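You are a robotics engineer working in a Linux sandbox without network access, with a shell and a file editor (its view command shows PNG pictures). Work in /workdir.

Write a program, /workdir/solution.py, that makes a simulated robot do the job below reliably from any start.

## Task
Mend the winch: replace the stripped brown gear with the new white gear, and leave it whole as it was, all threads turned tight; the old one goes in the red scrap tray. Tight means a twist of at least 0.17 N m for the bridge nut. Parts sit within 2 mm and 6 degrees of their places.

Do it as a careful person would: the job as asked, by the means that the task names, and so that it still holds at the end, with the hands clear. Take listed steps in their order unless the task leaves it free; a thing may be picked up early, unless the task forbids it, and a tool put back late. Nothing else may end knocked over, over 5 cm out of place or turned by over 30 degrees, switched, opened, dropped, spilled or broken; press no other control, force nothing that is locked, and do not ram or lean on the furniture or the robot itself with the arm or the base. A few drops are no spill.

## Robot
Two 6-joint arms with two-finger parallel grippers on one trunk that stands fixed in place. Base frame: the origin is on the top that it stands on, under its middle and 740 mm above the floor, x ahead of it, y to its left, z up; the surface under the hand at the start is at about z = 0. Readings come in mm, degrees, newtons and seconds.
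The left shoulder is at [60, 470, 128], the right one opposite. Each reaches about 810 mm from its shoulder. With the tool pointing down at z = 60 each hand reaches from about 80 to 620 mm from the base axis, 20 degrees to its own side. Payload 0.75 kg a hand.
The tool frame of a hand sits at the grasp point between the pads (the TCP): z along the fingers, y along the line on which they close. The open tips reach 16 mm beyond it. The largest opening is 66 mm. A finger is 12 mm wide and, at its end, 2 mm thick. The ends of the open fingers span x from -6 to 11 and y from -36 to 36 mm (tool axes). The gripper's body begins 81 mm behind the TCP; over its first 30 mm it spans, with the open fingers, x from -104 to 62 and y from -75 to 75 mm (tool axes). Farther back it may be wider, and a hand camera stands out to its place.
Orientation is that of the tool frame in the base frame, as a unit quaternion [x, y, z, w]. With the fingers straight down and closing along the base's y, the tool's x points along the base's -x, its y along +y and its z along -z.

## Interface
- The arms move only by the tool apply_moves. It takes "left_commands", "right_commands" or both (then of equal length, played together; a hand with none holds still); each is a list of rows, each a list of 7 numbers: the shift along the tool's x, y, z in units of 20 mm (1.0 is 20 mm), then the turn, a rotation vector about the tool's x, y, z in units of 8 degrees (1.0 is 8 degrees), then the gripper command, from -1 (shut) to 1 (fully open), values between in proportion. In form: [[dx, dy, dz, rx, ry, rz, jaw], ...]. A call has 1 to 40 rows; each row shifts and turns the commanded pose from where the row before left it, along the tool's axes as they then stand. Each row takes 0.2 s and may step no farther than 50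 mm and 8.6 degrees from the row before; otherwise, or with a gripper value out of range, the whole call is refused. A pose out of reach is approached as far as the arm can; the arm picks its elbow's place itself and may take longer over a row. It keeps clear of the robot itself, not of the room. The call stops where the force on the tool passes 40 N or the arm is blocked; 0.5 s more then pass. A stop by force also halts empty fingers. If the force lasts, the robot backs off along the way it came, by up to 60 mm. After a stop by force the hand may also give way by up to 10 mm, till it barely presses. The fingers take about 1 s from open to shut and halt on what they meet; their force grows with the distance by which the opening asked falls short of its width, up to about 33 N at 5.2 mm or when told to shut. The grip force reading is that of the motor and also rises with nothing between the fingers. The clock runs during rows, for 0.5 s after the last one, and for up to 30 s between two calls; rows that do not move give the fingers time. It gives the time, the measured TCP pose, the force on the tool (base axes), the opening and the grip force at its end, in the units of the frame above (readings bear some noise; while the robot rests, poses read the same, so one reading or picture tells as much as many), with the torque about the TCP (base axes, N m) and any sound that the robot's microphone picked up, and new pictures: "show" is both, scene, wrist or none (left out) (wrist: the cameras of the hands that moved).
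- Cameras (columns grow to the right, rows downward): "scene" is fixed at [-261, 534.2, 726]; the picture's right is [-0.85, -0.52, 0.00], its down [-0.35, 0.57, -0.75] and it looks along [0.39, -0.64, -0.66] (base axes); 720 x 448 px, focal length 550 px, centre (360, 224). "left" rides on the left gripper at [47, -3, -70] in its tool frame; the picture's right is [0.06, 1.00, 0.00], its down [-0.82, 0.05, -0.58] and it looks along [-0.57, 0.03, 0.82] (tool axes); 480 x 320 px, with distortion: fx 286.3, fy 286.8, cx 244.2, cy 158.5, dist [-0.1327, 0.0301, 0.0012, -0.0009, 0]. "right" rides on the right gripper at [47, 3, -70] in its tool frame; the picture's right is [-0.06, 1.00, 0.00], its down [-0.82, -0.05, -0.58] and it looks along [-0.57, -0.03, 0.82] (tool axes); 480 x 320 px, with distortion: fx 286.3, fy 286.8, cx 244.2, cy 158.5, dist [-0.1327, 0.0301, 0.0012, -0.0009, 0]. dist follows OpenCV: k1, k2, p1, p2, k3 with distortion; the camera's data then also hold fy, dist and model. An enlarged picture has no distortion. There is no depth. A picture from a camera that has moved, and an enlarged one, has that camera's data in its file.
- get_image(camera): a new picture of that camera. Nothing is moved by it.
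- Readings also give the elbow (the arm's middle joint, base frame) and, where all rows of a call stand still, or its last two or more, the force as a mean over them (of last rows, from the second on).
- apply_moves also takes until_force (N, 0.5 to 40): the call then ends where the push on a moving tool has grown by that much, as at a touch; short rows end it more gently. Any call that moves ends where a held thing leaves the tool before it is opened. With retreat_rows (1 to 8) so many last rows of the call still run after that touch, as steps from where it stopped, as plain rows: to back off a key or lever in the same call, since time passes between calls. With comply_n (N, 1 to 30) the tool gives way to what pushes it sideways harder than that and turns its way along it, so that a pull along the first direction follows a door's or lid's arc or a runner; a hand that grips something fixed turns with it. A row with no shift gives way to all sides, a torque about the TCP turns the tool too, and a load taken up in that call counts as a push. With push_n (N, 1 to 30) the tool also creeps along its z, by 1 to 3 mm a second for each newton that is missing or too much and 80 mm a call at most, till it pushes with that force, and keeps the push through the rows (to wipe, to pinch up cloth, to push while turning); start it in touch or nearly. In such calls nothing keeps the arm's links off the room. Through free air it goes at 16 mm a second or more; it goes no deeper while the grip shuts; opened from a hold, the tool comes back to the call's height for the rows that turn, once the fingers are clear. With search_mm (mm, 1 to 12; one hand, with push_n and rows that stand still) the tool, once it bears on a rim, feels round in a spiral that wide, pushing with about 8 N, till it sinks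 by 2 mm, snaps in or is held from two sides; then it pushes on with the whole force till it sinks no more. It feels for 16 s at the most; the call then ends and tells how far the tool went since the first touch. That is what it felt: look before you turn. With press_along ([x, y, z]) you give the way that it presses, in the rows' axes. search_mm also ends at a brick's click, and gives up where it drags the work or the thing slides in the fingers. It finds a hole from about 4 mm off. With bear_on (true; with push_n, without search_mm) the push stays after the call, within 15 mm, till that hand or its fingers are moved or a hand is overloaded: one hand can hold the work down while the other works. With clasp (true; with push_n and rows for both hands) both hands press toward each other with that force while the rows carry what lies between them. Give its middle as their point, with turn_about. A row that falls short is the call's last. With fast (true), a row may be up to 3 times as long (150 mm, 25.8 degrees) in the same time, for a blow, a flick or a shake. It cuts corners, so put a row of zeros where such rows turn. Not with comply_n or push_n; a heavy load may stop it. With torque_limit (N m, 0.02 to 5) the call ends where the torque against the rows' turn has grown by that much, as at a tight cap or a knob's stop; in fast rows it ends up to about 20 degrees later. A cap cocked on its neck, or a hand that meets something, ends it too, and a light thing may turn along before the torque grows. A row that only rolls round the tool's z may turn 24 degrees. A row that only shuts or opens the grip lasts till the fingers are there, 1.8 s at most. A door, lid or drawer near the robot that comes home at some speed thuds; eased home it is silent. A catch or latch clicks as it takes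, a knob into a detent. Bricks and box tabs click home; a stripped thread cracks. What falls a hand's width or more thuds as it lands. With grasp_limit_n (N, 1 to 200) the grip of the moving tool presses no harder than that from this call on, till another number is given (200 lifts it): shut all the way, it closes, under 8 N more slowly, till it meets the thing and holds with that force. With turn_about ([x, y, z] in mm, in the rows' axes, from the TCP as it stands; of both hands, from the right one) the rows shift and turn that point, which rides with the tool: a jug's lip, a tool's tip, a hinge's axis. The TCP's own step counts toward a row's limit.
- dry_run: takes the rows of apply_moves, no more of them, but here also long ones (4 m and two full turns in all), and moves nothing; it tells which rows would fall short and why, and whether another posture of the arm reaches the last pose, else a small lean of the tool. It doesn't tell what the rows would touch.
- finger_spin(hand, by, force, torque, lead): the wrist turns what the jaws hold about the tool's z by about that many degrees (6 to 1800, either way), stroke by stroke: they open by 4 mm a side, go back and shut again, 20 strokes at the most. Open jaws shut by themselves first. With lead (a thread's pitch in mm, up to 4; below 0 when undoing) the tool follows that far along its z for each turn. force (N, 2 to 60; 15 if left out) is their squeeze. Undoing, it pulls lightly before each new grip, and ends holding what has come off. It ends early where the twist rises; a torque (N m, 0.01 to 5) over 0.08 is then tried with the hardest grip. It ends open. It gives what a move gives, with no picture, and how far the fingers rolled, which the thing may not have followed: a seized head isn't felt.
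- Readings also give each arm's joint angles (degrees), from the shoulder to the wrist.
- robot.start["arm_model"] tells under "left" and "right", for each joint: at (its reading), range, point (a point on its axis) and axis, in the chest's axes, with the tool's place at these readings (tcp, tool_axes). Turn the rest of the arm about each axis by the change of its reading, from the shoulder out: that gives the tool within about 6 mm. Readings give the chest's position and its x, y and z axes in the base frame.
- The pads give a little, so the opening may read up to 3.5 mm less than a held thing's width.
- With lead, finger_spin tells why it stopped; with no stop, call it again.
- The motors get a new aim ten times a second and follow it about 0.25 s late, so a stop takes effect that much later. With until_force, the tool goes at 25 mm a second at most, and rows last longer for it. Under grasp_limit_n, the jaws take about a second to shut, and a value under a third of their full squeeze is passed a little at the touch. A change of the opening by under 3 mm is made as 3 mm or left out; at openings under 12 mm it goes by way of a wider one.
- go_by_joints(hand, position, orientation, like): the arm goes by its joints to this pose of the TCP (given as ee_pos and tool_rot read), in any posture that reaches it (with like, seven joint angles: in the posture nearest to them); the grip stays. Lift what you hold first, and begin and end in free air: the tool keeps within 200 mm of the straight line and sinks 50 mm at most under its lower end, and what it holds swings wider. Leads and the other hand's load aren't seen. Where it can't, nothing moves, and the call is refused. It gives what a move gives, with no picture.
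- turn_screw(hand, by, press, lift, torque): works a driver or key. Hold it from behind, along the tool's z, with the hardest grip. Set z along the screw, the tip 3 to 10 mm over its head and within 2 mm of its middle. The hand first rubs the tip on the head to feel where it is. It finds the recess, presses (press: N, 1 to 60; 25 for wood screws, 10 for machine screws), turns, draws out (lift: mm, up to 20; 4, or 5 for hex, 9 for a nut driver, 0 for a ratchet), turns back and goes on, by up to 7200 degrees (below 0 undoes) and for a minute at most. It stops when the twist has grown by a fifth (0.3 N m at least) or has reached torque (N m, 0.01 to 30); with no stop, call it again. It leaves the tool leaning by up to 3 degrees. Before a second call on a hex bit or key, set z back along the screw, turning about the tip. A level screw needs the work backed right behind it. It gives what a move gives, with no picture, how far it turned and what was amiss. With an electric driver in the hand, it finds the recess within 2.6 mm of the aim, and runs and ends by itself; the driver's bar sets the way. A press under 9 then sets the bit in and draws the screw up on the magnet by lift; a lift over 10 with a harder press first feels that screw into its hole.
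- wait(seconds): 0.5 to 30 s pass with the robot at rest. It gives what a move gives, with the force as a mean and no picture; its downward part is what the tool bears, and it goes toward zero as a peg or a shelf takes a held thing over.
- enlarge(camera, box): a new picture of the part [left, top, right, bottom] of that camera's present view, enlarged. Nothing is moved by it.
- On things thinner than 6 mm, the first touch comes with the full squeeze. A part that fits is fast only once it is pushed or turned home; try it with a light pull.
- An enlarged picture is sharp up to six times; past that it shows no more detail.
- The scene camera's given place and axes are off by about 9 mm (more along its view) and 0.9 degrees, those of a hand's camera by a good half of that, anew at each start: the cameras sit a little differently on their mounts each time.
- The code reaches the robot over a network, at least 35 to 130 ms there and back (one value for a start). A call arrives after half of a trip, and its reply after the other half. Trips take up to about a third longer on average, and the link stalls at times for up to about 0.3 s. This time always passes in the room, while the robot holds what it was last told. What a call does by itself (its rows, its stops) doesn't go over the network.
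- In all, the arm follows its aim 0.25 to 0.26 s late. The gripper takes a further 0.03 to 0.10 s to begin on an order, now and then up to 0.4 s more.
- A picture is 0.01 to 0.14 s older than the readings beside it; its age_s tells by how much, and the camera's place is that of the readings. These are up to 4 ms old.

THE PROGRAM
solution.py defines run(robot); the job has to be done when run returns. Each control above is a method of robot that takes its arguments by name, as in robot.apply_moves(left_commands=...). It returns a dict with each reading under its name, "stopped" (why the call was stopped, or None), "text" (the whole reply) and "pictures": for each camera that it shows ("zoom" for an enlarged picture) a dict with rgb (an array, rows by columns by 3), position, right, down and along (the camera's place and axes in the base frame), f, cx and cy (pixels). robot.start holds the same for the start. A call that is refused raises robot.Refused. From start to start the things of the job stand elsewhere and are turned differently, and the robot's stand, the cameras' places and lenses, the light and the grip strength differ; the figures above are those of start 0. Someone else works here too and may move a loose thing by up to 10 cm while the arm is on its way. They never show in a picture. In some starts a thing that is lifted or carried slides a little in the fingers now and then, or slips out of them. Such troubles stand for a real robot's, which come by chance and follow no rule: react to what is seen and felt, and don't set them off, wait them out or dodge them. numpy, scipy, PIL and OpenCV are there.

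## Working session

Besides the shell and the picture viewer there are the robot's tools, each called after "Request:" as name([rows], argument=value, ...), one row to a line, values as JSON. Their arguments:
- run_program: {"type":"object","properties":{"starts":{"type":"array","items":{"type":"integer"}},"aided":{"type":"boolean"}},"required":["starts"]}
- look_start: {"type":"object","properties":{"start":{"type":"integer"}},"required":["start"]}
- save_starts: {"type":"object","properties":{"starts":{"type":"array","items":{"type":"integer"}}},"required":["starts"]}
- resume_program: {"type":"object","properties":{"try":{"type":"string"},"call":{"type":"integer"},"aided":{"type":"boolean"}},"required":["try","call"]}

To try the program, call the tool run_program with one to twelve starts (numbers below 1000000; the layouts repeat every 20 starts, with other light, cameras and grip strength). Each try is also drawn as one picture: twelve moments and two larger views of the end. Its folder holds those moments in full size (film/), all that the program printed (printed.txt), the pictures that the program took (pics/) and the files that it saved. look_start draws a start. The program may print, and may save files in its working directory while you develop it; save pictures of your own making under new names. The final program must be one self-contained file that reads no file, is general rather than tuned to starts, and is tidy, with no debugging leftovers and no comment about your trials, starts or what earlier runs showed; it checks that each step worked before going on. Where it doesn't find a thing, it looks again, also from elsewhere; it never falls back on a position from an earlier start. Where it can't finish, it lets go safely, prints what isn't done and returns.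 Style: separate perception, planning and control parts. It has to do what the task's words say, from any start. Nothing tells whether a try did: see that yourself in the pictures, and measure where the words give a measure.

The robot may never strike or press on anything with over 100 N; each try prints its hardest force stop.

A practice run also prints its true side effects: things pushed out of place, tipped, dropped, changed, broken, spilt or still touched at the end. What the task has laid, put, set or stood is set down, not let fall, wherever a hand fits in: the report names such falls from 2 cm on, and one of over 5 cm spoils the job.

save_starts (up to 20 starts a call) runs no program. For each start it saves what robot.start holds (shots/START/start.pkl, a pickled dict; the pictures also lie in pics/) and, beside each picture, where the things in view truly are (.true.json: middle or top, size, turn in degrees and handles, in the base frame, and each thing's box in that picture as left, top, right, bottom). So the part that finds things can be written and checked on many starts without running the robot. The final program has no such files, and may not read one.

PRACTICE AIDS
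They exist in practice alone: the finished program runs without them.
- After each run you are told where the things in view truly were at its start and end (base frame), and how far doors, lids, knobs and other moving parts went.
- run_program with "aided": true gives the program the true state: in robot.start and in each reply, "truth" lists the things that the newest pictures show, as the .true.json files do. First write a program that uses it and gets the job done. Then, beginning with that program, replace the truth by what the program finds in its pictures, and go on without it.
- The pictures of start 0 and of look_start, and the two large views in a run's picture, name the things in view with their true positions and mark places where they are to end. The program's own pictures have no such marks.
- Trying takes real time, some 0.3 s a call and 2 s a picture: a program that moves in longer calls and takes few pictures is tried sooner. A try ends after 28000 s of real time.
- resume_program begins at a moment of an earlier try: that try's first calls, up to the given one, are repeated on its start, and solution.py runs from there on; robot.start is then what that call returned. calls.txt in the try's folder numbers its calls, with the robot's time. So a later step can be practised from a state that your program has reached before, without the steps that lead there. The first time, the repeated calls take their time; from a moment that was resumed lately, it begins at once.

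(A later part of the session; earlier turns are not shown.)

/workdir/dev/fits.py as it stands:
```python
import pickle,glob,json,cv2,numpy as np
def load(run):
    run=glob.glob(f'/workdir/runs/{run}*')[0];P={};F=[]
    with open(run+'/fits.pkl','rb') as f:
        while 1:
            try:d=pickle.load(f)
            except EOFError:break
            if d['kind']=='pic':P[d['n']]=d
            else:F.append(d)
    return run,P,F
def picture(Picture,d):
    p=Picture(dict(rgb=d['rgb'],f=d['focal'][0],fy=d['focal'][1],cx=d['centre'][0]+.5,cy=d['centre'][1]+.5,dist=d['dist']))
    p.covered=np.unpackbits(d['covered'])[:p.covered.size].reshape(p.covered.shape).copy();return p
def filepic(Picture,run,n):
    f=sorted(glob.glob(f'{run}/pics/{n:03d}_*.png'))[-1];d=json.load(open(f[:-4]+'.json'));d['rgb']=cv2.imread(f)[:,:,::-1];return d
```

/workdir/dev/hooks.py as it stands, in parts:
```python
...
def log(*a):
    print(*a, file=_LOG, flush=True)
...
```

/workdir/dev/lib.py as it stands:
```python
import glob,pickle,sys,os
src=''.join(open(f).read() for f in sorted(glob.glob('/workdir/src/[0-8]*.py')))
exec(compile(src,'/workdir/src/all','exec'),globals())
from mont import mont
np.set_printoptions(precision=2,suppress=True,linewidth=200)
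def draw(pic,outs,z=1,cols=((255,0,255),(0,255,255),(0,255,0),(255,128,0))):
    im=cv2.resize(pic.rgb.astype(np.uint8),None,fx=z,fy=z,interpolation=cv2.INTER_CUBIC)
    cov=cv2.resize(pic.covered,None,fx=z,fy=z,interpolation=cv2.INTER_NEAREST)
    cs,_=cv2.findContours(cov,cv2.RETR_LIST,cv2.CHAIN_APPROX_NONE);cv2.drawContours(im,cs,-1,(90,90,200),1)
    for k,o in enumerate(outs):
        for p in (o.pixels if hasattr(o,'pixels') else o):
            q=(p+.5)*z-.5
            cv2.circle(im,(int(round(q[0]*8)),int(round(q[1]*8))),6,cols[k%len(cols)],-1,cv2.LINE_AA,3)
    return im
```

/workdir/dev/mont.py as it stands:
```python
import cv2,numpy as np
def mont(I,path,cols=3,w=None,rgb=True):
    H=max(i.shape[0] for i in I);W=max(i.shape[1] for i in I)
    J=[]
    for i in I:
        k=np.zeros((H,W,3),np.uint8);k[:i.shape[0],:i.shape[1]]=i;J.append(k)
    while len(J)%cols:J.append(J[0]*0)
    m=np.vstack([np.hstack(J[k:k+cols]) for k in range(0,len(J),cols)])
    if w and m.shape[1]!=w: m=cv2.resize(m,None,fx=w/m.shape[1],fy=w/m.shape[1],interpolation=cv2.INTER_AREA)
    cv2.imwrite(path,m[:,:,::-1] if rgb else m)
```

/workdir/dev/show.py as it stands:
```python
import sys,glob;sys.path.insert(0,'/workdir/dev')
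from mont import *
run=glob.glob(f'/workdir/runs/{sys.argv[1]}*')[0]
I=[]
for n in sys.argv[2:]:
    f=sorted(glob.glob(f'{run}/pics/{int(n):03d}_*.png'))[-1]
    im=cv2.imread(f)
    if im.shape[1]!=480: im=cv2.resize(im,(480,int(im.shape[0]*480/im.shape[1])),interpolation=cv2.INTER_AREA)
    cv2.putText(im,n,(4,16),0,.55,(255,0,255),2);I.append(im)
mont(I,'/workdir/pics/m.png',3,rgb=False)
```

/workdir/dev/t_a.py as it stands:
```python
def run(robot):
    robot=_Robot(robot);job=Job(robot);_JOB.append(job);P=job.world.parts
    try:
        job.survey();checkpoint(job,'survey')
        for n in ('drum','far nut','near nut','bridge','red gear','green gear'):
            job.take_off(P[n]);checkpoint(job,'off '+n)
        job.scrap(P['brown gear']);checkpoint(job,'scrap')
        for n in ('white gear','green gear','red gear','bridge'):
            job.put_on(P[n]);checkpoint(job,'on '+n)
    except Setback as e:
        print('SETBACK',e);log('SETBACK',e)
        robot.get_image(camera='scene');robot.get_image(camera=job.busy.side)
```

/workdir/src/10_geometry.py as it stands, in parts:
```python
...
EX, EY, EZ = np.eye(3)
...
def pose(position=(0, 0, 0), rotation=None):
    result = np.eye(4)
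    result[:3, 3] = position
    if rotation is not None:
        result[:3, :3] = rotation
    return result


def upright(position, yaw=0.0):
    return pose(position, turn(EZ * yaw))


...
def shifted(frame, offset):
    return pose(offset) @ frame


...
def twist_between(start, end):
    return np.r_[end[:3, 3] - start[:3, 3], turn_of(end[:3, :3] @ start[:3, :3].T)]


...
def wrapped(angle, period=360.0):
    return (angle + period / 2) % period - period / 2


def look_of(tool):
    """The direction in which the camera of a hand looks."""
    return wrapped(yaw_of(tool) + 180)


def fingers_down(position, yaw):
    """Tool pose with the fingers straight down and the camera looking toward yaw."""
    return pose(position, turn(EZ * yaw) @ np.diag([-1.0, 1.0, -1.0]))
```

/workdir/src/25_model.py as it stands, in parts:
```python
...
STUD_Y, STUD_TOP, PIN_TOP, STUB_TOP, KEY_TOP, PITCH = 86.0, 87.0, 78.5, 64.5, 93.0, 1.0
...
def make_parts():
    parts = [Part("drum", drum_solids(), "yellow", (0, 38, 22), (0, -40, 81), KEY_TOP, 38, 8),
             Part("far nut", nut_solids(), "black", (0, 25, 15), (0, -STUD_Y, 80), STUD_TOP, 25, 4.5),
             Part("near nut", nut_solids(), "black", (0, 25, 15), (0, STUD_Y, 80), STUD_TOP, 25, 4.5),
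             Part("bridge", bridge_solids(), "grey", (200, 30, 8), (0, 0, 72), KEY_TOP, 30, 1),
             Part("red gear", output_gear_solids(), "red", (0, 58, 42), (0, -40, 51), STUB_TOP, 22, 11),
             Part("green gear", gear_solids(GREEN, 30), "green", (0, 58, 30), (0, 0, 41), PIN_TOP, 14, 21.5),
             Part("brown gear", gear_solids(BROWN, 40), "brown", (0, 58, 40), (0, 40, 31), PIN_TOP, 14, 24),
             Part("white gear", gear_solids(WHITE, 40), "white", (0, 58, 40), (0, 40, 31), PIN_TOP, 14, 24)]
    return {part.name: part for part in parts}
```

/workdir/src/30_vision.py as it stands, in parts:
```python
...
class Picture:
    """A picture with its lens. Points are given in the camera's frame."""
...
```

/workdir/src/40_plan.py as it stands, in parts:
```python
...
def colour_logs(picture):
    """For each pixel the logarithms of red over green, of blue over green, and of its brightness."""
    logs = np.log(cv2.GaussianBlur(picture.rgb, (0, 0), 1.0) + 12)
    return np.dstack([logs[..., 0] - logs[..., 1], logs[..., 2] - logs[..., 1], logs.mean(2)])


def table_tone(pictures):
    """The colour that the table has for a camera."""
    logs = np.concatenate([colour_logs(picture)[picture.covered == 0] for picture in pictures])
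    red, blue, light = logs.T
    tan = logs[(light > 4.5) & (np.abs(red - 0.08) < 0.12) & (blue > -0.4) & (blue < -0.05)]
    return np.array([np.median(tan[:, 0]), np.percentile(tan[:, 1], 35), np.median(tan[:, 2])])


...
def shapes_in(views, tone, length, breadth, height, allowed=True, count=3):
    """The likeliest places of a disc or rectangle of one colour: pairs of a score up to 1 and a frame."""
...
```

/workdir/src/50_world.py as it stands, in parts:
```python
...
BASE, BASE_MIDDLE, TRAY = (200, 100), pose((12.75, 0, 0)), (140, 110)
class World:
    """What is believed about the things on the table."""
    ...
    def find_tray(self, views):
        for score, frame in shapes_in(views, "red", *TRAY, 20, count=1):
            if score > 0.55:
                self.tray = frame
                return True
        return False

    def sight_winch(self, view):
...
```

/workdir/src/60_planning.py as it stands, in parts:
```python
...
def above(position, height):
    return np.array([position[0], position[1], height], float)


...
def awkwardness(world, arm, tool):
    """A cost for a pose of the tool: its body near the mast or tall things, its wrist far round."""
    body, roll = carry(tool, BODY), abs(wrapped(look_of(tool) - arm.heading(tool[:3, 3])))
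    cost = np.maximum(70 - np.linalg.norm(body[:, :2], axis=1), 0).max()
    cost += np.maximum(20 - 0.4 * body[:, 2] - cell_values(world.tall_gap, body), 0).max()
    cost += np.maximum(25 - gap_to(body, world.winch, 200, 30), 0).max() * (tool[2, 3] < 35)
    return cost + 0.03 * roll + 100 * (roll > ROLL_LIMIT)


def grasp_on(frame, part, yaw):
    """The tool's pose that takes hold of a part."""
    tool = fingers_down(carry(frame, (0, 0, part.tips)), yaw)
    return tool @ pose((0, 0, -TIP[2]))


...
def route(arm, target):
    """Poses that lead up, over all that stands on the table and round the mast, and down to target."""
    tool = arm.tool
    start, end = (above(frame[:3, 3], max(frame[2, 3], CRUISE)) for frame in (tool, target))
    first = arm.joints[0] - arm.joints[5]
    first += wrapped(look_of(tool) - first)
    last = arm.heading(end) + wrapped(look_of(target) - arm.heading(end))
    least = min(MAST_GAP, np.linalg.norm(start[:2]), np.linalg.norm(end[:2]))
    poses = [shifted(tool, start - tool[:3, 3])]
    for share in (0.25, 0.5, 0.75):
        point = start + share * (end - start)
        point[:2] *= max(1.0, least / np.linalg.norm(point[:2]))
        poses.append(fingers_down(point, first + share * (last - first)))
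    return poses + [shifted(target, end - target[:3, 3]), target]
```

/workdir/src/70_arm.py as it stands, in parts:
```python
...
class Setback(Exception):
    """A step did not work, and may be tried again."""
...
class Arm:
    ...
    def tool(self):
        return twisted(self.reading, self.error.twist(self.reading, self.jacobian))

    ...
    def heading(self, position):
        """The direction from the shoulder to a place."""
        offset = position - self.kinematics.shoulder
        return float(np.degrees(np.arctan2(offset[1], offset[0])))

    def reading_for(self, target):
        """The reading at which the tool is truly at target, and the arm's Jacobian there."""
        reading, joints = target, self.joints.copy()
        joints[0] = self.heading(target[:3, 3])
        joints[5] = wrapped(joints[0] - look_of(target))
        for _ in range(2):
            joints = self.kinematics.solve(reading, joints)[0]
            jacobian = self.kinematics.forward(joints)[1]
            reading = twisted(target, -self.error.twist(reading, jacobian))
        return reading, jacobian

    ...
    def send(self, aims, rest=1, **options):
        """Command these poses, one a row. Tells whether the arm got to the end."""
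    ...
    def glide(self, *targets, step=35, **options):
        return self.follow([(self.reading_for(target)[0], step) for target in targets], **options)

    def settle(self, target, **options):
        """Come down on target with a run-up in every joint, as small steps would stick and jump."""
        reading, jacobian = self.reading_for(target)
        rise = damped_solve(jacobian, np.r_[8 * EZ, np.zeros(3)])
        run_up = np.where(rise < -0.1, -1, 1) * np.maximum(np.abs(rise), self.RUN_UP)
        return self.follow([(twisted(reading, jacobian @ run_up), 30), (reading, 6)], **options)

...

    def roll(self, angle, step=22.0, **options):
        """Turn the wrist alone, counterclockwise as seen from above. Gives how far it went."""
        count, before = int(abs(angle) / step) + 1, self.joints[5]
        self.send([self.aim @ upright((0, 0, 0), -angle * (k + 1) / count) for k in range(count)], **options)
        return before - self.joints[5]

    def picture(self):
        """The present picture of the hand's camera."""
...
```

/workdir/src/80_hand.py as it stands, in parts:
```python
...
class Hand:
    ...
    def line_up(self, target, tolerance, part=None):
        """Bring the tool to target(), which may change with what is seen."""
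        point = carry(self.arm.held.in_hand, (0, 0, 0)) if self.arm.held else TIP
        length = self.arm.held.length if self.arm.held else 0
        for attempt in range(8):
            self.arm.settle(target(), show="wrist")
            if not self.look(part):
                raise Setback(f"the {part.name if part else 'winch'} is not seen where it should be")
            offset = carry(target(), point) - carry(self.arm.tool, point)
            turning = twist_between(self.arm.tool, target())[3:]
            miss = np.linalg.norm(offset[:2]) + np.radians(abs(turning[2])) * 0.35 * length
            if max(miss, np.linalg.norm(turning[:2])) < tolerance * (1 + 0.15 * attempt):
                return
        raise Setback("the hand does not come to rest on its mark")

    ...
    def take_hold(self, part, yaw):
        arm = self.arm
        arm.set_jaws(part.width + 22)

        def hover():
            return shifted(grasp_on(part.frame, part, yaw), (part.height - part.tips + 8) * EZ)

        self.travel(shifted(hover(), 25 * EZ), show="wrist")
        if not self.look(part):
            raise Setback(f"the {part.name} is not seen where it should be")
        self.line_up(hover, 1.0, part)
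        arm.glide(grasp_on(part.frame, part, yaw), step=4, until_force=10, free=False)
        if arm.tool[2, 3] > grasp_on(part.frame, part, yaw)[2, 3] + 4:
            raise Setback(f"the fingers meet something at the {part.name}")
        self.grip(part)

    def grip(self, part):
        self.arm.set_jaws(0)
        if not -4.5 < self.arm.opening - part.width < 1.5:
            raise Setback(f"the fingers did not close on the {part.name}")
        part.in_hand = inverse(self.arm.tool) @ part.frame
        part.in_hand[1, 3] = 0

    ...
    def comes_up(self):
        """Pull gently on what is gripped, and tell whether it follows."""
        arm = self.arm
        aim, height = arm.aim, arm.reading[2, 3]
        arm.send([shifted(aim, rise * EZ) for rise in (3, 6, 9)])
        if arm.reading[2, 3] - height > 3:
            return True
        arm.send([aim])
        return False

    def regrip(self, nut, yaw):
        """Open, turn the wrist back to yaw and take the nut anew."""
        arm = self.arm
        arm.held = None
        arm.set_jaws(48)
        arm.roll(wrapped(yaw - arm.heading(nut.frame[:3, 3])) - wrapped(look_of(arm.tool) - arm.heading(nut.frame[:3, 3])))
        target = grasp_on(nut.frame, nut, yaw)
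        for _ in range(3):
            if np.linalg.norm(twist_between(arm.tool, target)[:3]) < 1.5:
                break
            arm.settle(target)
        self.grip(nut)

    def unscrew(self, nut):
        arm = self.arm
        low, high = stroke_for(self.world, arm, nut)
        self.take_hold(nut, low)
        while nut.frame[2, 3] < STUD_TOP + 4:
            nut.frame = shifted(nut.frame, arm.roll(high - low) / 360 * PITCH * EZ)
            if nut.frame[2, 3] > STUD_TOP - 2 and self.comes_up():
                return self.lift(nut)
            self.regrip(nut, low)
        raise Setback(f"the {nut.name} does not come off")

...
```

```bash
cd /workdir; ls runs/016_start20/pics | head -30; python3 dev/show.py 016_start20 1 2 3 4 5 6
```

```text
000_left.json
000_left.png
000_right.json
000_right.png
000_scene.json
000_scene.png
004_left.json
004_left.png
006_left.json
006_left.png
007_left.json
007_left.png
010_right.json
010_right.png
011_right.json
011_right.png
012_right.json
012_right.png
015_scene.json
015_scene.pngTraceback (most recent call last):
  File "/workdir/dev/show.py", line 6, in <module>
    f=sorted(glob.glob(f'{run}/pics/{int(n):03d}_*.png'))[-1]
      ~~~~~~~~~~~~~~~~~~~~~~~~~~~~~~~~~~~~~~~~~~~~~~~~~~~^^^^
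IndexError: list index out of range
```

```bash
cd /workdir; python3 dev/show.py 016_start20 4 6 7 10 11 12
```

```text
(no output)
```

View /workdir/pics/m.png

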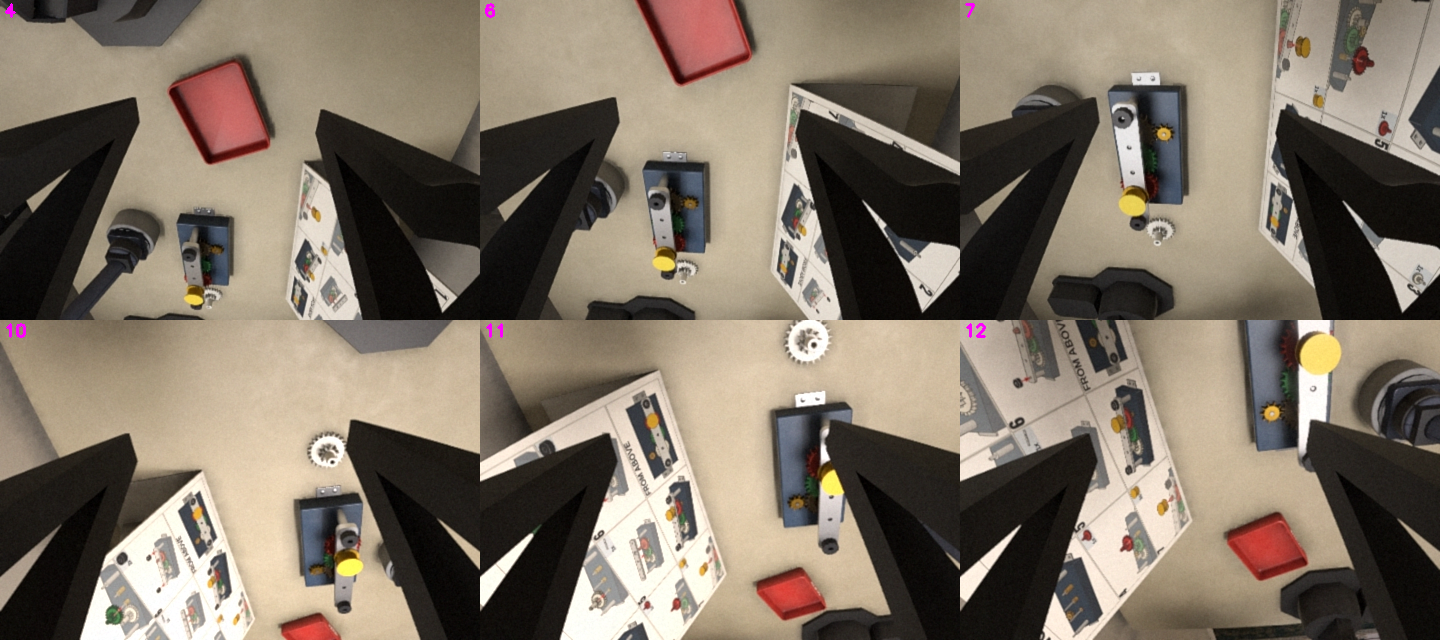

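```bash
cd /workdir; cat > /tmp/c.py <<'EOF'
import sys;sys.path.insert(0,'/workdir/dev')
from lib import *
from fits import *
run='/workdir/runs/016_start20'
P=[Picture(filepic(Picture,run,n)) for n in (4,6,7)]
t=table_tone(P);print(t)
L=colour_logs(P[0])-t
for u,v in((215,120),(225,90),(200,100),(240,140)):print(L[v,u],P[0].rgb[v,u])
L=colour_logs(P[1])-t
for u,v in((215,30),(230,50)):print(L[v,u],P[1].rgb[v,u])
EOF
python3 /tmp/c.py; grep -n "miss\|gap" runs/016_start21/log.txt | head; grep -A14 "take_hold bridge" runs/016_start21/log.txt | cut -c1-200;  grep -A22 "lift red" runs/016_start21/log.txt | cut -c1-200
```

```text
[ 0.07 -0.15  5.11]
[ 0.5   0.11 -0.19] [191. 102.  99.]
[ 0.53  0.11 -0.21] [189.  97.  95.]
[ 0.55  0.11 -0.33] [173.  88.  84.]
[ 0.44  0.13 -0.13] [193. 111. 111.]
[ 0.5   0.11 -0.11] [209. 115. 109.]
[ 0.49  0.13 -0.12] [200. 106. 106.]
== take_hold bridge 
  [397] r tool [  64.1 -133.5   50.7] tilt [-0.1  3. ] yaw -166.6 lag [-1.7 -2.9 -4.8 -1.1  0.4  0.1] F [ 0.5  2.8 -4.3] M [ 0.03 -0.1   0.17] w 52.4 0.1 
  [403] r tool [190.1 -97.5 128.8] tilt [0.7 0.7] yaw 90.4 lag [-1.3  0.9  1.4  0.2  0.4  0.7] F [-0.1  1.3  4.2] M [-0.13 -0.02  0.17] w 52.4 0.0 
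    fit#28 sight_winch n=353 sup=0.89 [ 0.3  0.2  0.2 -0.2 -0.   0.1] sd [0.12 0.2  0.23 0.13 0.08 0.06]
  [405] r tool [189.6 -99.8 104.4] tilt [0.1 0.6] yaw 89.8 lag [-3.1  1.2  1.9  0.   0.7 -0.1] F [-1.   0.   3.5] M [-0.1   0.1  -0.15] w 52.4 0.0 
    fit#29 sight_winch n=357 sup=0.85 [-0.5  0.2  0.3 -0.  -0.1 -0.1] sd [0.07 0.13 0.16 0.11 0.07 0.05]
  [406] r tool [190.2 -99.7  90.2] tilt [0.3 0.1] yaw 90.3 lag [ 0.7  0.5  2.9  0.3  0.6 -0.1] F [ 1.2 -0.2  3.2] M [-0.11  0.12  0.03] w 52.4 0.1 
  [408] r tool [ 190.  -100.3   89. ] tilt [ 0.  -0.2] yaw 90.3 lag [ 0.5 -0.1  1.7  0.1  0.4 -0.1] F [-0.9 -3.   3. ] M [ 0.11 -0.12  0.03] w 29.3 33.3 
== lift bridge
      TRUTH bearing bridge [185.0, -100.0, 106.0] -90.0 1
  [410] r tool [ 189.6 -100.8  119.4] tilt [-0.3 -0.1] yaw 90.3 lag [ -2.3  -2.9 -10.9  -1.6   0.9   0.1] F [-0.3  1.2 -6.4] M [0.2  0.01 0.03] w 29.3 32.3 
    fit#30 sight_held n=145 sup=0.99 [ 0.1 -0.  -0.6  0.1  0.5  0.2] sd [0.12 0.07 0.21 0.63 0.15 0.05]
    fit#30 sight_winch n=78 sup=0.83 [ 0.7 -0.6  0.3  0.1  0.6  0.1] sd [0.66 0.88 0.38 0.31 0.37 0.19]
== set_down 
      TRUTH bearing bridge [302.0, -373.0, 32.0] -90.0 0
== lift red gear
      TRUTH red gear [185.0, -140.0, 96.0] -90.0 0
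  [436] r tool [ 190.2 -141.5  102.8] tilt [-0.2  0.1] yaw 90.4 lag [ -0.   -3.3 -10.1  -1.7   0.5  -0.1] F [ 0.   1.  -6.2] M [0.15 0.03 0.04] w 20.9 33.5 
    fit#36 sight_held n=94 sup=0.78 [-0.4 -0.1 -0.   0.4  0.7  0. ] sd [0.17 0.09 0.39 0.38 0.56 0.7 ]
    fit#36 sight_winch n=297 sup=0.92 [-0.4  0.2 -0.3  0.  -0.1 -0.1] sd [0.1  0.11 0.22 0.1  0.09 0.04]
== set_down 
      TRUTH red gear [13.0, -182.0, 52.0] -82.0 1
  [439] r tool [  19.4 -183.4   58.8] tilt [0.6 0.2] yaw 98.0 lag [ 1.9  1.5  2.  -0.3 -0.7 -0.5] F [-1.4  0.6  3.3] M [-0.12 -0.11 -0.07] w 20.9 33.1 
    fit#37 sight_held n=94 sup=0.78 [-0.3 -0.1  0.6  0.1  0.4  0. ] sd [0.18 0.1  0.36 0.37 0.5  0.7 ]
    fit#37 sight_winch n=0 sup=0.00 [0. 0. 0. 0. 0. 0.] sd [2.5 2.5 2.5 0.8 0.8 0.8]
      TRUTH red gear [16.0, -182.0, 35.0] -83.0 2
  [441] r tool [  21.8 -183.1   41.8] tilt [1.  0.4] yaw 97.7 lag [ 1.3  1.6  0.7 -0.3 -0.7 -0. ] F [-1.7  0.6  3.7] M [-0.17 -0.06 -0.06] w 20.9 33.0 
      TRUTH red gear [16.0, -184.0, 21.0] -83.0 0
  [443] r tool [  22.3 -184.5   27.7] tilt [0.6 0.4] yaw 97.7 lag [ 4.8  0.9 13.8 -0.7 -0.8 -0.6] F [ 0.1  0.1 -0.9] M [0.2  0.06 0.06] w 20.9 33.3 stopped in row 9 (right hand): the force on the tool
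== let_go
  [445] r tool [  22.  -184.7   27.8] tilt [0.6 0.5] yaw 97.6 lag [-0.3 -0.2  0.1 -0.   0.2 -0.2] F [-0.8  5.6 -2.1] M [-0.03 -0.04 -0.02] w 41.9 0.0 
  [447] r tool [  20.2 -186.7   75.4] tilt [1.1 1.2] yaw 97.6 lag [-0.4 -5.  -4.2 -1.1  0.2  0.2] F [ 0.3 -0.4 -6.1] M [0.13 0.09 0.  ] w 41.9 0.1 
    fit#38 sight_winch n=0 sup=0.00 [0. 0. 0. 0. 0. 0.] sd [2.5 2.5 2.5 0.8 0.8 0.8]
    fit#38 fit_part n=146 sup=0.81 [ 0.7 -1.1  0.2 -0.7 -0.6 -0. ] sd [0.12 0.21 0.45 0.44 0.35 1.5 ]
CHECKPOINT off red gear call 218 real 364s
== take_off green gear
== take_hold green gear 
  [448] r tool [  20.2 -186.2   75.8] tilt [1.3 1.1] yaw 97.6 lag [-0.4 -4.5 -3.8 -0.9  0.1  0.1] F [-0.5  1.9 -4.3] M [-0.16  0.07 -0.09] w 35.8 0.1 
```

```bash
cd /workdir; python3 - <<'EOF'
def sub(p,a,b):
    s=open(p).read();assert a in s,(p,a);open(p,'w').write(s.replace(a,b))
sub('src/50_world.py','''        for score, frame in shapes_in(views, "red", *TRAY, 20, count=1):
            if score > 0.55:
                self.tray = frame
                return True
        return False
''','''        """Place the tray by the view that shows it best."""
        found = [shape for view in views for shape in shapes_in([view], "red", *TRAY, 20, count=1)]
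        score, frame = max(found, key=lambda shape: shape[0], default=(0, None))
        log("tray", [(round(s, 2), f[:2, 3]) for s, f in found])
        if score > 0.55:
            self.tray = frame
        return score > 0.55
''')
sub('src/60_planning.py','''    first = arm.joints[0] - arm.joints[5]
    first += wrapped(look_of(tool) - first)
    last = arm.heading(end) + wrapped(look_of(target) - arm.heading(end))
''','''    first, last = arm.roll_at(tool), arm.roll_at(target)
''')
sub('src/60_planning.py','fingers_down(point, first + share * (last - first))','fingers_down(point, arm.heading(point) + first + share * (last - first))')
sub('src/60_planning.py','abs(wrapped(look_of(tool) - arm.heading(tool[:3, 3])))','abs(arm.roll_at(tool))')
sub('src/70_arm.py','''    def reading_for(self''','''    def roll_at(self, tool):
        """How far the wrist is turned from its middle with the tool at this pose."""
        return wrapped(look_of(tool) - self.heading(tool[:3, 3]))

    def reading_for(self''')
sub('src/70_arm.py','''    def roll(self, angle, step=22.0, **options):
        """Turn the wrist alone, counterclockwise as seen from above. Gives how far it went."""
        count, before = int(abs(angle) / step) + 1, self.joints[5]
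        self.send([self.aim @ upright((0, 0, 0), -angle * (k + 1) / count) for k in range(count)], **options)
''','''    def roll(self, angle, rise=0.0, step=22.0, **options):
        """Turn the wrist alone, counterclockwise as seen from above. Gives how far it went."""
        shares, before = np.linspace(0, 1, int(abs(angle) / step) + 2)[1:], self.joints[5]
        self.send([self.aim @ upright((0, 0, -rise * share), -angle * share) for share in shares], **options)
''')
sub('src/25_model.py','(0, 0, 41), PIN_TOP, 14, 21.5)','(0, 0, 41), PIN_TOP, 14, 23)')
sub('src/25_model.py','STUD_TOP, 25, 4.5)','STUD_TOP, 25, 5.5)')
sub('src/25_model.py','KEY_TOP, 30, 1)','KEY_TOP, 30, 1.5)')
sub('src/80_hand.py','for rise in (3, 6, 9)])','for rise in (5, 10, 14)])')
sub('src/80_hand.py','''        arm.roll(wrapped(yaw - arm.heading(nut.frame[:3, 3])) - wrapped(look_of(arm.tool) - arm.heading(nut.frame[:3, 3])))
        target = grasp_on(nut.frame, nut, yaw)
        for _ in range(3):
            if np.linalg.norm(twist_between(arm.tool, target)[:3]) < 1.5:
                break
            arm.settle(target)
''','''        target = grasp_on(nut.frame, nut, yaw)
        arm.roll(arm.roll_at(target) - arm.roll_at(arm.tool))
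        for _ in range(3):
            miss = twist_between(arm.tool, target)
            log("   miss", miss)
            if np.abs(miss[:3]).max() < 2.2:
                arm.aim = shifted(arm.aim, 0.4 * miss[:3])
                break
            arm.settle(target)
''')
sub('src/80_hand.py','''arm.roll(high - low) / 360 * PITCH * EZ)''','''arm.roll(high - low, (high - low) / 360 * PITCH) / 360 * PITCH * EZ)''')
sub('src/80_hand.py','''        arm.glide(grasp_on(part.frame, part, yaw), step=4, until_force=10, free=False)
        if arm.tool[2, 3] > grasp_on(part.frame, part, yaw)[2, 3] + 4:
            raise Setback(f"the fingers meet something at the {part.name}")
        self.grip(part)
''','''        target = shifted(grasp_on(part.frame, part, yaw), 0.7 * EZ)
        arm.glide(target, step=4, until_force=10, free=False)
        if arm.tool[2, 3] > target[2, 3] + 4:
            raise Setback(f"the fingers meet something at the {part.name}")
        for _ in range(3):
            log("   miss", twist_between(arm.tool, target))
            if abs(arm.tool[2, 3] - target[2, 3]) > 1.5:
                arm.settle(target)
            else: break
        self.grip(part)
''')
sub('src/80_hand.py','''            if max(miss, np''','''            log("   lineup", offset, turning)
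            if max(miss, np''')
sub('dev/t_a.py',"robot.get_image(camera='scene');robot.get_image(camera=job.busy.side)","robot.get_image(camera='scene');robot.get_image(camera=job.busy.side if job.busy else 'left')")
EOF
cat >> dev/hooks.py <<'EOF'
_find_winch = World.find_winch
def _saved_find_winch(self, views):
    pickle.dump([dict(side=v.arm.side, rgb=v.picture.rgb.astype(np.uint8), focal=v.picture.focal, centre=v.picture.centre, dist=v.picture.distortion, covered=np.packbits(v.picture.covered), reading=v.reading, jacobian=v.jacobian, mount=v.arm.mount) for v in views], open("views.pkl", "wb"))
    return _find_winch(self, views)
World.find_winch = _saved_find_winch
EOF
dev/build.sh dev/hooks.py dev/t_a.py
```

```text
1475 solution.py
```

Request:
run_program(starts=[20,21,25,19], aided=true)

```text
start 20: the program ran to its end; ended at 427 s after 239 calls; force stops 0; side effects: winch bridge is still touched; winch nut0 is still touched; picture: runs/017_start20/film.png
truly, at the start (base frame, mm): white gear middle [148.0, -236.0, 20.0], turned 168.0 degrees; green gear middle [135.0, -50.0, 56.0], turned -90.0 degrees; red gear middle [135.0, -90.0, 72.0], turned -90.0 degrees; bearing bridge middle [135.0, -50.0, 76.0], turned -90.0 degrees; winch drum middle [135.0, -90.0, 92.0], turned -90.0 degrees; bridge nut middle [135.0, 36.0, 87.0], turned -90.0 degrees; bridge nut middle [135.0, -136.0, 87.0], turned -90.0 degrees; stripped brown gear middle [135.0, -10.0, 51.0], turned -90.0 degrees; scrap tray top [186.0, 271.0, 4.0], turned -67.0 degrees; leaflet middle [425.0, -14.0, 133.0], turned -87.0 degrees; red scrap tray middle [186.0, 271.0, 14.0], turned -67.0 degrees
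truly, at the end (base frame, mm): white gear middle [148.0, -236.0, 20.0], turned 168.0 degrees; green gear middle [135.0, -50.0, 56.0], turned -90.0 degrees; red gear middle [135.0, -90.0, 72.0], turned -90.0 degrees; bearing bridge middle [135.0, -50.0, 76.0], turned -91.0 degrees; winch drum middle [33.0, -221.0, 11.0], turned -68.0 degrees; bridge nut middle [135.0, 36.0, 94.0], turned 117.0 degrees; bridge nut middle [213.0, -279.0, 8.0], turned 6.0 degrees; stripped brown gear middle [135.0, -10.0, 51.0], turned -90.0 degrees; scrap tray top [186.0, 271.0, 4.0], turned -67.0 degrees; red scrap tray middle [186.0, 271.0, 14.0], turned -67.0 degrees; leaflet middle [425.0, -14.0, 133.0], turned -87.0 degrees
SETBACK the fingers did not close on the near nut

start 21: the program ran to its end; ended at 563 s after 256 calls; force stops 0; side effects: none; picture: runs/017_start21/film.png
truly, at the start (base frame, mm): white gear middle [150.0, -312.0, 20.0], turned -54.0 degrees; green gear middle [185.0, -100.0, 56.0], turned -90.0 degrees; red gear middle [185.0, -140.0, 72.0], turned -90.0 degrees; bearing bridge middle [185.0, -100.0, 76.0], turned -90.0 degrees; winch drum middle [185.0, -140.0, 92.0], turned -90.0 degrees; bridge nut middle [185.0, -14.0, 87.0], turned -90.0 degrees; bridge nut middle [185.0, -186.0, 87.0], turned -90.0 degrees; stripped brown gear middle [185.0, -60.0, 51.0], turned -90.0 degrees; scrap tray top [360.0, 175.0, 4.0], turned -55.0 degrees; leaflet middle [453.0, -182.0, 133.0], turned -80.0 degrees; red scrap tray middle [360.0, 175.0, 14.0], turned -55.0 degrees
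truly, at the end (base frame, mm): white gear middle [185.0, -60.0, 51.0], turned 38.0 degrees; green gear middle [185.0, -100.0, 56.0], turned -83.0 degrees; red gear middle [185.0, -140.0, 72.0], turned -93.0 degrees; bearing bridge middle [185.0, -100.0, 76.0], turned -90.0 degrees; winch drum middle [64.0, -234.0, 11.0], turned -92.0 degrees; bridge nut middle [61.0, -138.0, 8.0], turned 178.0 degrees; bridge nut middle [237.0, -317.0, 8.0], turned -5.0 degrees; stripped brown gear middle [360.0, 172.0, 24.0], turned 32.0 degrees; scrap tray top [360.0, 175.0, 4.0], turned -55.0 degrees; leaflet middle [453.0, -182.0, 133.0], turned -80.0 degrees; red scrap tray middle [360.0, 175.0, 14.0], turned -55.0 degrees

start 25: the program ran to its end; ended at 326 s after 149 calls; force stops 1, the hardest at 66 N; side effects: none; picture: runs/017_start25/film.png
truly, at the start (base frame, mm): white gear middle [441.0, -161.0, 20.0], turned -76.0 degrees; green gear middle [335.0, -50.0, 56.0], turned -90.0 degrees; red gear middle [335.0, -90.0, 72.0], turned -90.0 degrees; bearing bridge middle [335.0, -50.0, 76.0], turned -90.0 degrees; winch drum middle [335.0, -90.0, 92.0], turned -90.0 degrees; bridge nut middle [335.0, 36.0, 87.0], turned -90.0 degrees; bridge nut middle [335.0, -136.0, 87.0], turned -90.0 degrees; stripped brown gear middle [335.0, -10.0, 51.0], turned -90.0 degrees; scrap tray top [396.0, 258.0, 4.0], turned -88.0 degrees; red scrap tray middle [396.0, 258.0, 14.0], turned -88.0 degrees; leaflet middle [625.0, -43.0, 133.0], turned -94.0 degrees
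truly, at the end (base frame, mm): 
SETBACK the fingers did not close on the near nut

start 19: the program ran to its end; ended at 335 s after 146 calls; force stops 1, the hardest at 40 N; side effects: winch nut0 on the floor; winch bridge is still touched; picture: runs/017_start19/film.png
truly, at the start (base frame, mm): white gear middle [371.0, -199.0, 20.0], turned 101.0 degrees; green gear middle [235.0, 0.0, 56.0], turned -90.0 degrees; red gear middle [235.0, -40.0, 72.0], turned -90.0 degrees; bearing bridge middle [235.0, 0.0, 76.0], turned -90.0 degrees; winch drum middle [235.0, -40.0, 92.0], turned -90.0 degrees; bridge nut middle [235.0, 86.0, 87.0], turned -90.0 degrees; bridge nut middle [235.0, -86.0, 87.0], turned -90.0 degrees; stripped brown gear middle [235.0, 40.0, 51.0], turned -90.0 degrees; leaflet middle [554.0, 16.0, 133.0], turned -89.0 degrees; red scrap tray middle [227.0, 298.0, 14.0], turned -99.0 degrees
truly, at the end (base frame, mm): white gear middle [371.0, -199.0, 20.0], turned 101.0 degrees; green gear middle [235.0, 0.0, 56.0], turned -90.0 degrees; red gear middle [235.0, -40.0, 72.0], turned -90.0 degrees; bearing bridge middle [235.0, 0.0, 76.0], turned -89.0 degrees; winch drum middle [157.0, -196.0, 11.0], turned -109.0 degrees; bridge nut middle [220.0, -229.0, 8.0], turned 28.0 degrees; stripped brown gear middle [235.0, 40.0, 51.0], turned -90.0 degrees; scrap tray top [227.0, 298.0, 4.0], turned -99.0 degrees; red scrap tray middle [227.0, 298.0, 14.0], turned -99.0 degrees; leaflet middle [554.0, 16.0, 133.0], turned -89.0 degrees
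SETBACK the fingers did not close on the near nut
```

```bash
cd /workdir/runs; for s in 19 25 20; do echo "#### $s"; awk '/unscrew near/{f=1} f' 017_start$s/log.txt | cut -c1-200 > /tmp/l.txt; wc -l /tmp/l.txt; if [ $s = 19 ]; then head -34 /tmp/l.txt; echo ...; fi; tail -22 /tmp/l.txt; done
```

```text
#### 19
124 /tmp/l.txt
== unscrew near nut
== take_hold near nut 
  [202] l tool [228.  403.7 318.9] tilt [-2.7 -2.1] yaw -88.6 lag [-1.   0.3 -1.7 -0.7 -0.4  0.2] F [-0.1  0.7  0.6] M [-0.07  0.02 -0.1 ] w 47.0 0.1 
  [207] l tool [240.7  87.3 139.1] tilt [0.9 0. ] yaw 175.1 lag [ 4.2  0.2  1.5 -0.1 -0.5  0.5] F [-1.6  4.9  1. ] M [ 0.17 -0.04  0.09] w 47.0 0.1 
    fit#21 sight_winch n=362 sup=0.88 [-1.9  3.6 -0.6 -0.5 -0.2 -0.2] sd [0.2  0.14 0.2  0.1  0.14 0.07]
  [209] l tool [241.4  85.1 120.3] tilt [-0.3 -0.6] yaw 175.2 lag [ 1.3 -4.3  2.7 -0.5 -0.7  0.2] F [-0.5 -0.1  2.2] M [-0.1   0.07  0.13] w 47.0 0.0 
    fit#22 sight_winch n=325 sup=0.87 [-0.  -0.2 -0.3 -0.2 -0.1  0. ] sd [0.15 0.1  0.17 0.09 0.13 0.07]
   lineup [-2.4  3.8 -1.5] [0.1 0.5 0. ]
  [211] l tool [238.7  88.6 118.6] tilt [-0. -0.] yaw 175.2 lag [ 0.4 -3.8  2.  -0.4 -0.6  0.2] F [ 0.7 -1.9  4.3] M [0.09 0.11 0.13] w 47.0 0.0 
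    fit#23 sight_winch n=313 sup=0.87 [-0.3  0.1  0.  -0.  -0.1  0. ] sd [0.15 0.09 0.17 0.09 0.14 0.08]
   lineup [0.2 0.6 0.4] [ 0.  0. -0.]
  [213] l tool [239.2  87.9 103.3] tilt [-0.3 -0.1] yaw 175.2 lag [ 1.9 -4.3  3.2 -0.6 -0.8  0.3] F [ 0.9 -2.   3.9] M [0.11 0.1  0.15] w 47.0 0.0 
   miss [-0.1  1.1 -1.1  0.3  0.1 -0. ]
      TRUTH bridge nut0 [235.0, 86.0, 88.0] -90.0 0
  [214] l tool [239.4  88.6 102.8] tilt [-0.1 -0. ] yaw 175.1 lag [ 2.1 -3.6  2.7 -0.5 -0.7  0.2] F [-0.6 -1.5  5.4] M [ 0.34 -0.05  0.17] w 23.8 33.5 
      TRUTH bridge nut0 [235.0, 86.0, 88.0] 150.0 0
  [217] l tool [239.5  89.4 103.5] tilt [-0.  -0.5] yaw 54.6 lag [ 3.  -3.   2.7 -0.4 -0.7 -0.3] F [-1.2  2.2  2.5] M [-0.37 -0.24 -0.14] w 23.8 33.2 
  [219] l tool [239.4  89.6 103.3] tilt [-0.  -0.5] yaw 55.0 lag [ 2.9 -2.8  2.5 -0.4 -0.7  0.1] F [0.9 1.3 1.7] M [-0.11  0.03 -0.11] w 47.7 0.0 
  [222] l tool [240.4  89.2 101.6] tilt [-0. -0.] yaw 175.6 lag [ 3.1 -3.   0.8 -0.4 -0.7  0.4] F [ 1.7 -4.   2.2] M [0.1  0.13 0.17] w 47.7 0.1 
   miss [-1.3 -0.2 -0.8  0.   0.  -0.4]
      TRUTH bridge nut0 [235.0, 86.0, 88.0] 149.0 0
  [223] l tool [239.9  88.8 101.5] tilt [-0. -0.] yaw 175.5 lag [ 3.1 -3.3  1.  -0.4 -0.7  0.3] F [ 1.5 -5.8  2.3] M [ 0.29 -0.03  0.09] w 23.8 33.1 
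      TRUTH bridge nut0 [235.0, 86.0, 89.0] 28.0 0
  [226] l tool [239.2  89.  102. ] tilt [ 0.1 -0.4] yaw 54.5 lag [ 3.2 -3.3  0.8 -0.3 -0.7 -0.7] F [-3.4  7.3 -0.9] M [-0.36 -0.43 -0.14] w 23.8 33.2 
  [228] l tool [239.6  88.6 101.7] tilt [-0.1 -0.6] yaw 54.5 lag [ 3.6 -3.7  0.5 -0.4 -0.9 -0.7] F [ 0.6 -0.1 -2.1] M [-0.15  0.02 -0.02] w 47.7 0.0 
  [232] l tool [239.6  89.5 101.6] tilt [0.3 0.1] yaw 176.6 lag [ 2.8 -2.6  0.4 -0.1 -0.6  0.7] F [-1.2  0.8  0. ] M [-0.09  0.    0.18] w 47.7 0.2 
   miss [-0.5 -0.5 -1.4 -0.3 -0.1 -1.4]
  [233] l tool [239.2  88.6 101.6] tilt [0.1 0.2] yaw 176.0 lag [ 2.6 -3.3  1.  -0.3 -0.5  0.1] F [-1.4  1.5  0. ] M [-0.21  0.08  0.02] w 23.8 32.5 
      TRUTH bridge nut0 [235.0, 86.0, 89.0] -93.0 0
  [236] l tool [239.6  89.3 102.2] tilt [ 0.2 -0.5] yaw 55.4 lag [ 3.8 -2.8  0.9 -0.1 -0.7 -0.5] F [-0.2  1.   0.1] M [-0.28 -0.28 -0.2 ] w 23.8 33.1 
  [238] l tool [238.9  89.3 102.2] tilt [ 0.1 -0.3] yaw 55.5 lag [ 3.1 -2.8  1.  -0.2 -0.5 -0.4] F [ 1.1 -1.8  0.1] M [-0.09 -0.11 -0.16] w 47.7 0.0 
  [240] l tool [239.5  90.1 102.3] tilt [0.4 0.3] yaw 176.0 lag [ 2.9 -1.8  1.   0.1 -0.4  0.5] F [-2.8  2.3 -1. ] M [-0.16 -0.08  0.11] w 47.7 0.1 
   miss [-0.4 -1.1 -2.8 -0.4 -0.3 -0.9]
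  [242] l tool [239.4  88.  103.1] tilt [-0.1 -0. ] yaw 175.3 lag [ 0.8 -4.9  5.6 -0.6 -0.6  0.4] F [-1.1 -1.9  3.8] M [0.08 0.13 0.14] w 47.7 0.1 
...
      TRUTH bearing bridge [235.0, 0.0, 76.0] -89.0 0
      TRUTH bridge nut0 [235.0, 86.0, 94.0] 10.0 0
  [323] l tool [239.5  88.9  96.8] tilt [-0.4 -0.8] yaw 54.8 lag [-5.7 -6.3 14.2 -1.7 -0.4 -1.1] F [-4.   2.8 12.2] M [-0.01 -0.1  -0.14] w 23.1 33.0  stops so far: 1, the hardest at 40 N
      TRUTH bearing bridge [235.0, 0.0, 78.0] -90.0 3
      TRUTH bridge nut0 [235.0, 86.0, 93.0] 10.0 0
  [324] l tool [246.4  87.5  96.6] tilt [-1.  -1.4] yaw 55.4 lag [ 1.1 -7.7 13.9 -2.3 -1.  -0.4] F [ 1.2 -1.8 10. ] M [-0.01  0.09 -0.06] w 47.5 0.1  stops so far: 1, the hardest at 40 N
      TRUTH bearing bridge [235.0, 0.0, 76.0] -89.0 0
      TRUTH bridge nut0 [-464.0, 904.0, -727.0] 95.0 90
  [328] l tool [257.6  92.4  91.8] tilt [-0.3 -1.3] yaw 178.3 lag [11.4 -2.6  9.1 -1.7 -1.4  1.9] F [ 4.8 -3.8  3.1] M [0.06 0.1  0.46] w 49.1 3.5  heard: thud, thud stops so far: 1, the hardest at 40
   miss [-18.5  -3.4   2.4   0.3   1.3  -3.2]
      TRUTH bearing bridge [235.0, 0.0, 77.0] -90.0 6
      TRUTH bridge nut0 [-487.0, 1155.0, -727.0] 95.0 90
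  [329] l tool [258.9  92.8  91.4] tilt [-0.2 -1.3] yaw 177.3 lag [10.7 -2.4 11.4 -1.7 -1.3  1.2] F [ 4.6 -3.1  9.1] M [-0.13  0.13  0.17] w 48.2 0.1  stops so far: 1, the hardest at 40 N
   miss [-19.8  -3.8   2.8   0.2   1.3  -2.1]
      TRUTH bearing bridge [235.0, 0.0, 76.0] -90.0 0
  [331] l tool [257.7  94.6  93.1] tilt [-0.1 -0.9] yaw 177.3 lag [21.3  0.1 11.  -1.7 -1.9  2.3] F [11.1 -7.8  9.8] M [-0.11 -0.01  0.39] w 48.2 0.2  stops so far: 1, the hardest at 40 N
   miss [-18.7  -5.6   1.1   0.1   0.9  -2.1]
  [333] l tool [257.7  96.8  94.4] tilt [-0.1 -0.9] yaw 177.4 lag [31.8  4.1 11.4 -1.8 -2.7  3.5] F [16.9 -8.2  8.2] M [-0.08 -0.04  0.49] w 48.3 0.6  stops so far: 1, the hardest at 40 N
      TRUTH bearing bridge [235.0, 0.0, 76.0] -89.0 0
  [335] l tool [256.7  95.1  93.4] tilt [-0.1 -1.1] yaw 176.7 lag [30.9  2.4 10.4 -1.8 -2.7  2.8] F [12.8 -3.1  3.7] M [-0.42 -0.12  0.2 ] w 0.0 23.5  stops so far: 1, the hardest at 40 N
SETBACK the fingers did not close on the near nut
      TRUTH bridge nut0 [220.0, -229.0, 8.0] 28.0 0
#### 25
118 /tmp/l.txt
      TRUTH bridge nut0 [335.0, 36.0, 93.0] 106.0 0
  [308] l tool [334.7  32.   96.3] tilt [-0.2 -0.3] yaw -177.4 lag [-0.6 -1.9 10.8 -0.8 -0.3  0.4] F [-6.4  7.1  2. ] M [-0.3   0.01  0.14] w 48.3 0.8  stops so far: 1, the hardest at 66 N
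   miss [ 1.4  3.6 -0.7  0.2  0.3 -0.1]
  [310] l tool [334.1  31.8  96.1] tilt [-0.3 -0.2] yaw -177.9 lag [-2.2 -4.7 11.2 -1.1 -0.5  0.1] F [ 4.9 -9.4 10. ] M [-0.05 -0.02  0.16] w 47.8 0.1  stops so far: 1, the hardest at 66 N
   miss [ 2.   3.8 -0.6  0.3  0.3  0.3]
  [312] l tool [331.9  33.7  96.3] tilt [-0.1  0.3] yaw -178.0 lag [-5.9 -5.7 11.8 -1.1 -0.2 -0.3] F [ 1.7 -8.  11.2] M [-0.02 -0.03  0.12] w 47.8 0.1  stops so far: 1, the hardest at 66 N
      TRUTH bearing bridge [335.0, -51.0, 76.0] -90.0 0
  [313] l tool [335.2  35.5  96.6] tilt [ 0.  -0.1] yaw -178.1 lag [-2.7 -3.8 12.1 -1.  -0.6 -0.4] F [-3.5  0.9  6.5] M [ 0.05 -0.16  0.06] w 23.2 32.2  stops so far: 1, the hardest at 66 N
      TRUTH bearing bridge [335.0, -51.0, 76.0] -89.0 0
      TRUTH bridge nut0 [335.0, 36.0, 94.0] -14.0 1
  [316] l tool [337.1  37.2  96.6] tilt [-0.1 -0.6] yaw 62.1 lag [ 0.1 -2.2 11.5 -1.  -0.8 -0.4] F [-4.5  4.7  5. ] M [-0.01 -0.22 -0.18] w 23.2 32.1  stops so far: 1, the hardest at 66 N
      TRUTH bearing bridge [335.0, -50.0, 76.0] -90.0 0
      TRUTH bridge nut0 [335.0, 36.0, 93.0] -14.0 0
  [317] l tool [338.5  39.2  93.2] tilt [ 0.6 -0.2] yaw 62.6 lag [ 1.4 -0.2  8.1 -0.3 -0.4  0.1] F [-1.4  1.3  2.1] M [-0.02 -0.01 -0.16] w 48.3 0.0  stops so far: 1, the hardest at 66 N
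  [320] l tool [351.9  45.   92.3] tilt [ 0.4 -0.7] yaw -175.2 lag [14.1  5.5  7.1 -0.6 -1.2  2.2] F [ 3.8 -1.9  1. ] M [0.09 0.1  0.3 ] w 49.0 2.6  stops so far: 1, the hardest at 66 N
   miss [-15.8  -9.3   2.6  -0.4   0.7  -2.3]
  [322] l tool [338.7  37.5  96.5] tilt [-0.1 -0.1] yaw -177.2 lag [-2.3 -3.4 13.2 -1.1 -0.4  0.2] F [-1.7  0.3  7.1] M [-0.3   0.03  0.1 ] w 48.3 0.1  stops so far: 1, the hardest at 66 N
   miss [-2.5 -1.9 -1.6  0.1  0.1 -0.4]
  [324] l tool [337.2  36.4  96.3] tilt [ 0.  -0.1] yaw -177.4 lag [-1.9 -3.1 14.3 -1.1 -0.5  0.2] F [-3.4  2.1  7.4] M [-0.22  0.04  0.08] w 48.3 0.0  stops so far: 1, the hardest at 66 N
   miss [-1.  -0.8 -1.5 -0.   0.1 -0.1]
  [326] l tool [340.6  35.8  96.8] tilt [-0.2 -0.6] yaw -177.4 lag [ 2.  -3.4 15.3 -1.3 -0.9  0.3] F [-4.3  3.6  5.9] M [-0.16 -0.09 -0.1 ] w 4.8 31.9  stops so far: 1, the hardest at 66 N
SETBACK the fingers did not close on the near nut
#### 20
335 /tmp/l.txt
   miss [ 1.9 -0.  -2.2 -0.1  0.1  0. ]
      TRUTH bearing bridge [135.0, -51.0, 76.0] -90.0 0
      TRUTH bridge nut0 [135.0, 36.0, 94.0] 31.0 0
  [415] l tool [138.7  27.5  97.5] tilt [-0.2 -0.4] yaw -29.8 lag [-7.7  2.3 15.1 -1.2 -0.2 -0.2] F [-1.  -2.3  9.6] M [ 0.33  0.14 -0.02] w 23.6 32.5 
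      TRUTH bearing bridge [135.0, -50.0, 76.0] -90.0 0
      TRUTH bridge nut0 [135.0, 35.0, 94.0] 111.0 1
  [417] l tool [137.5  31.8  97.5] tilt [1. 0.] yaw 49.3 lag [-8.9  6.3 14.6 -0.1 -0.1 -1. ] F [-2.   5.3 14.6] M [-0.01 -0.01 -0.17] w 23.6 33.2 
      TRUTH bridge nut0 [135.0, 36.0, 93.0] 114.0 0
  [418] l tool [140.2  29.2  92.6] tilt [ 0.6 -0.2] yaw 49.8 lag [-6.2  3.6  9.7 -0.5 -0.3 -0.5] F [-0.2  0.   3.6] M [ 0.08  0.09 -0.05] w 47.7 0.1 
      TRUTH bearing bridge [135.0, -50.0, 76.0] -89.0 0
  [420] l tool [168.8  28.   94.6] tilt [-0.9 -2.3] yaw -25.8 lag [22.7  2.2 11.9 -1.9 -2.   3.4] F [ 8.6 -2.6 -0.9] M [-0.35 -0.03  0.58] w 48.2 1.6 
   miss [-32.3   0.1   0.3   1.    2.2  -4.3]
  [422] l tool [168.9  29.4  96.1] tilt [-0.7 -2. ] yaw -27.0 lag [22.2  3.6 14.6 -1.6 -1.9  2.7] F [8.1 0.2 2.6] M [-0.33 -0.08  0.27] w 47.5 0.1 
   miss [-32.5  -1.3  -1.2   0.7   2.   -3.1]
      TRUTH bearing bridge [135.0, -50.0, 76.0] -90.0 0
  [423] l tool [128.1  31.4  91.8] tilt [1.  0.8] yaw -30.9 lag [-5.9  3.3 10.9 -0.6 -0.2 -0.1] F [-1.6 -0.2  4. ] M [0.07 0.07 0.14] w 47.7 0.1 
   miss [ 8.3 -3.3  3.1 -1.  -0.8  0.7]
  [425] l tool [130.8  29.   93.3] tilt [0.1 0.5] yaw -30.9 lag [-9.5  3.4 10.  -0.7  0.  -0.6] F [-1.3 -2.7  4.4] M [0.19 0.01 0.07] w 47.9 0.2 
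      TRUTH bearing bridge [135.0, -50.0, 76.0] -91.0 0
      TRUTH bridge nut0 [135.0, 36.0, 94.0] 117.0 0
  [426] l tool [123.   36.1  90.4] tilt [2.3 1.2] yaw -31.2 lag [-17.2  10.6   6.9   1.4   0.8  -1. ] F [-6.  12.   6.5] M [-0.02  0.13  0.09] w 18.4 33.2 
SETBACK the fingers did not close on the near nut
```

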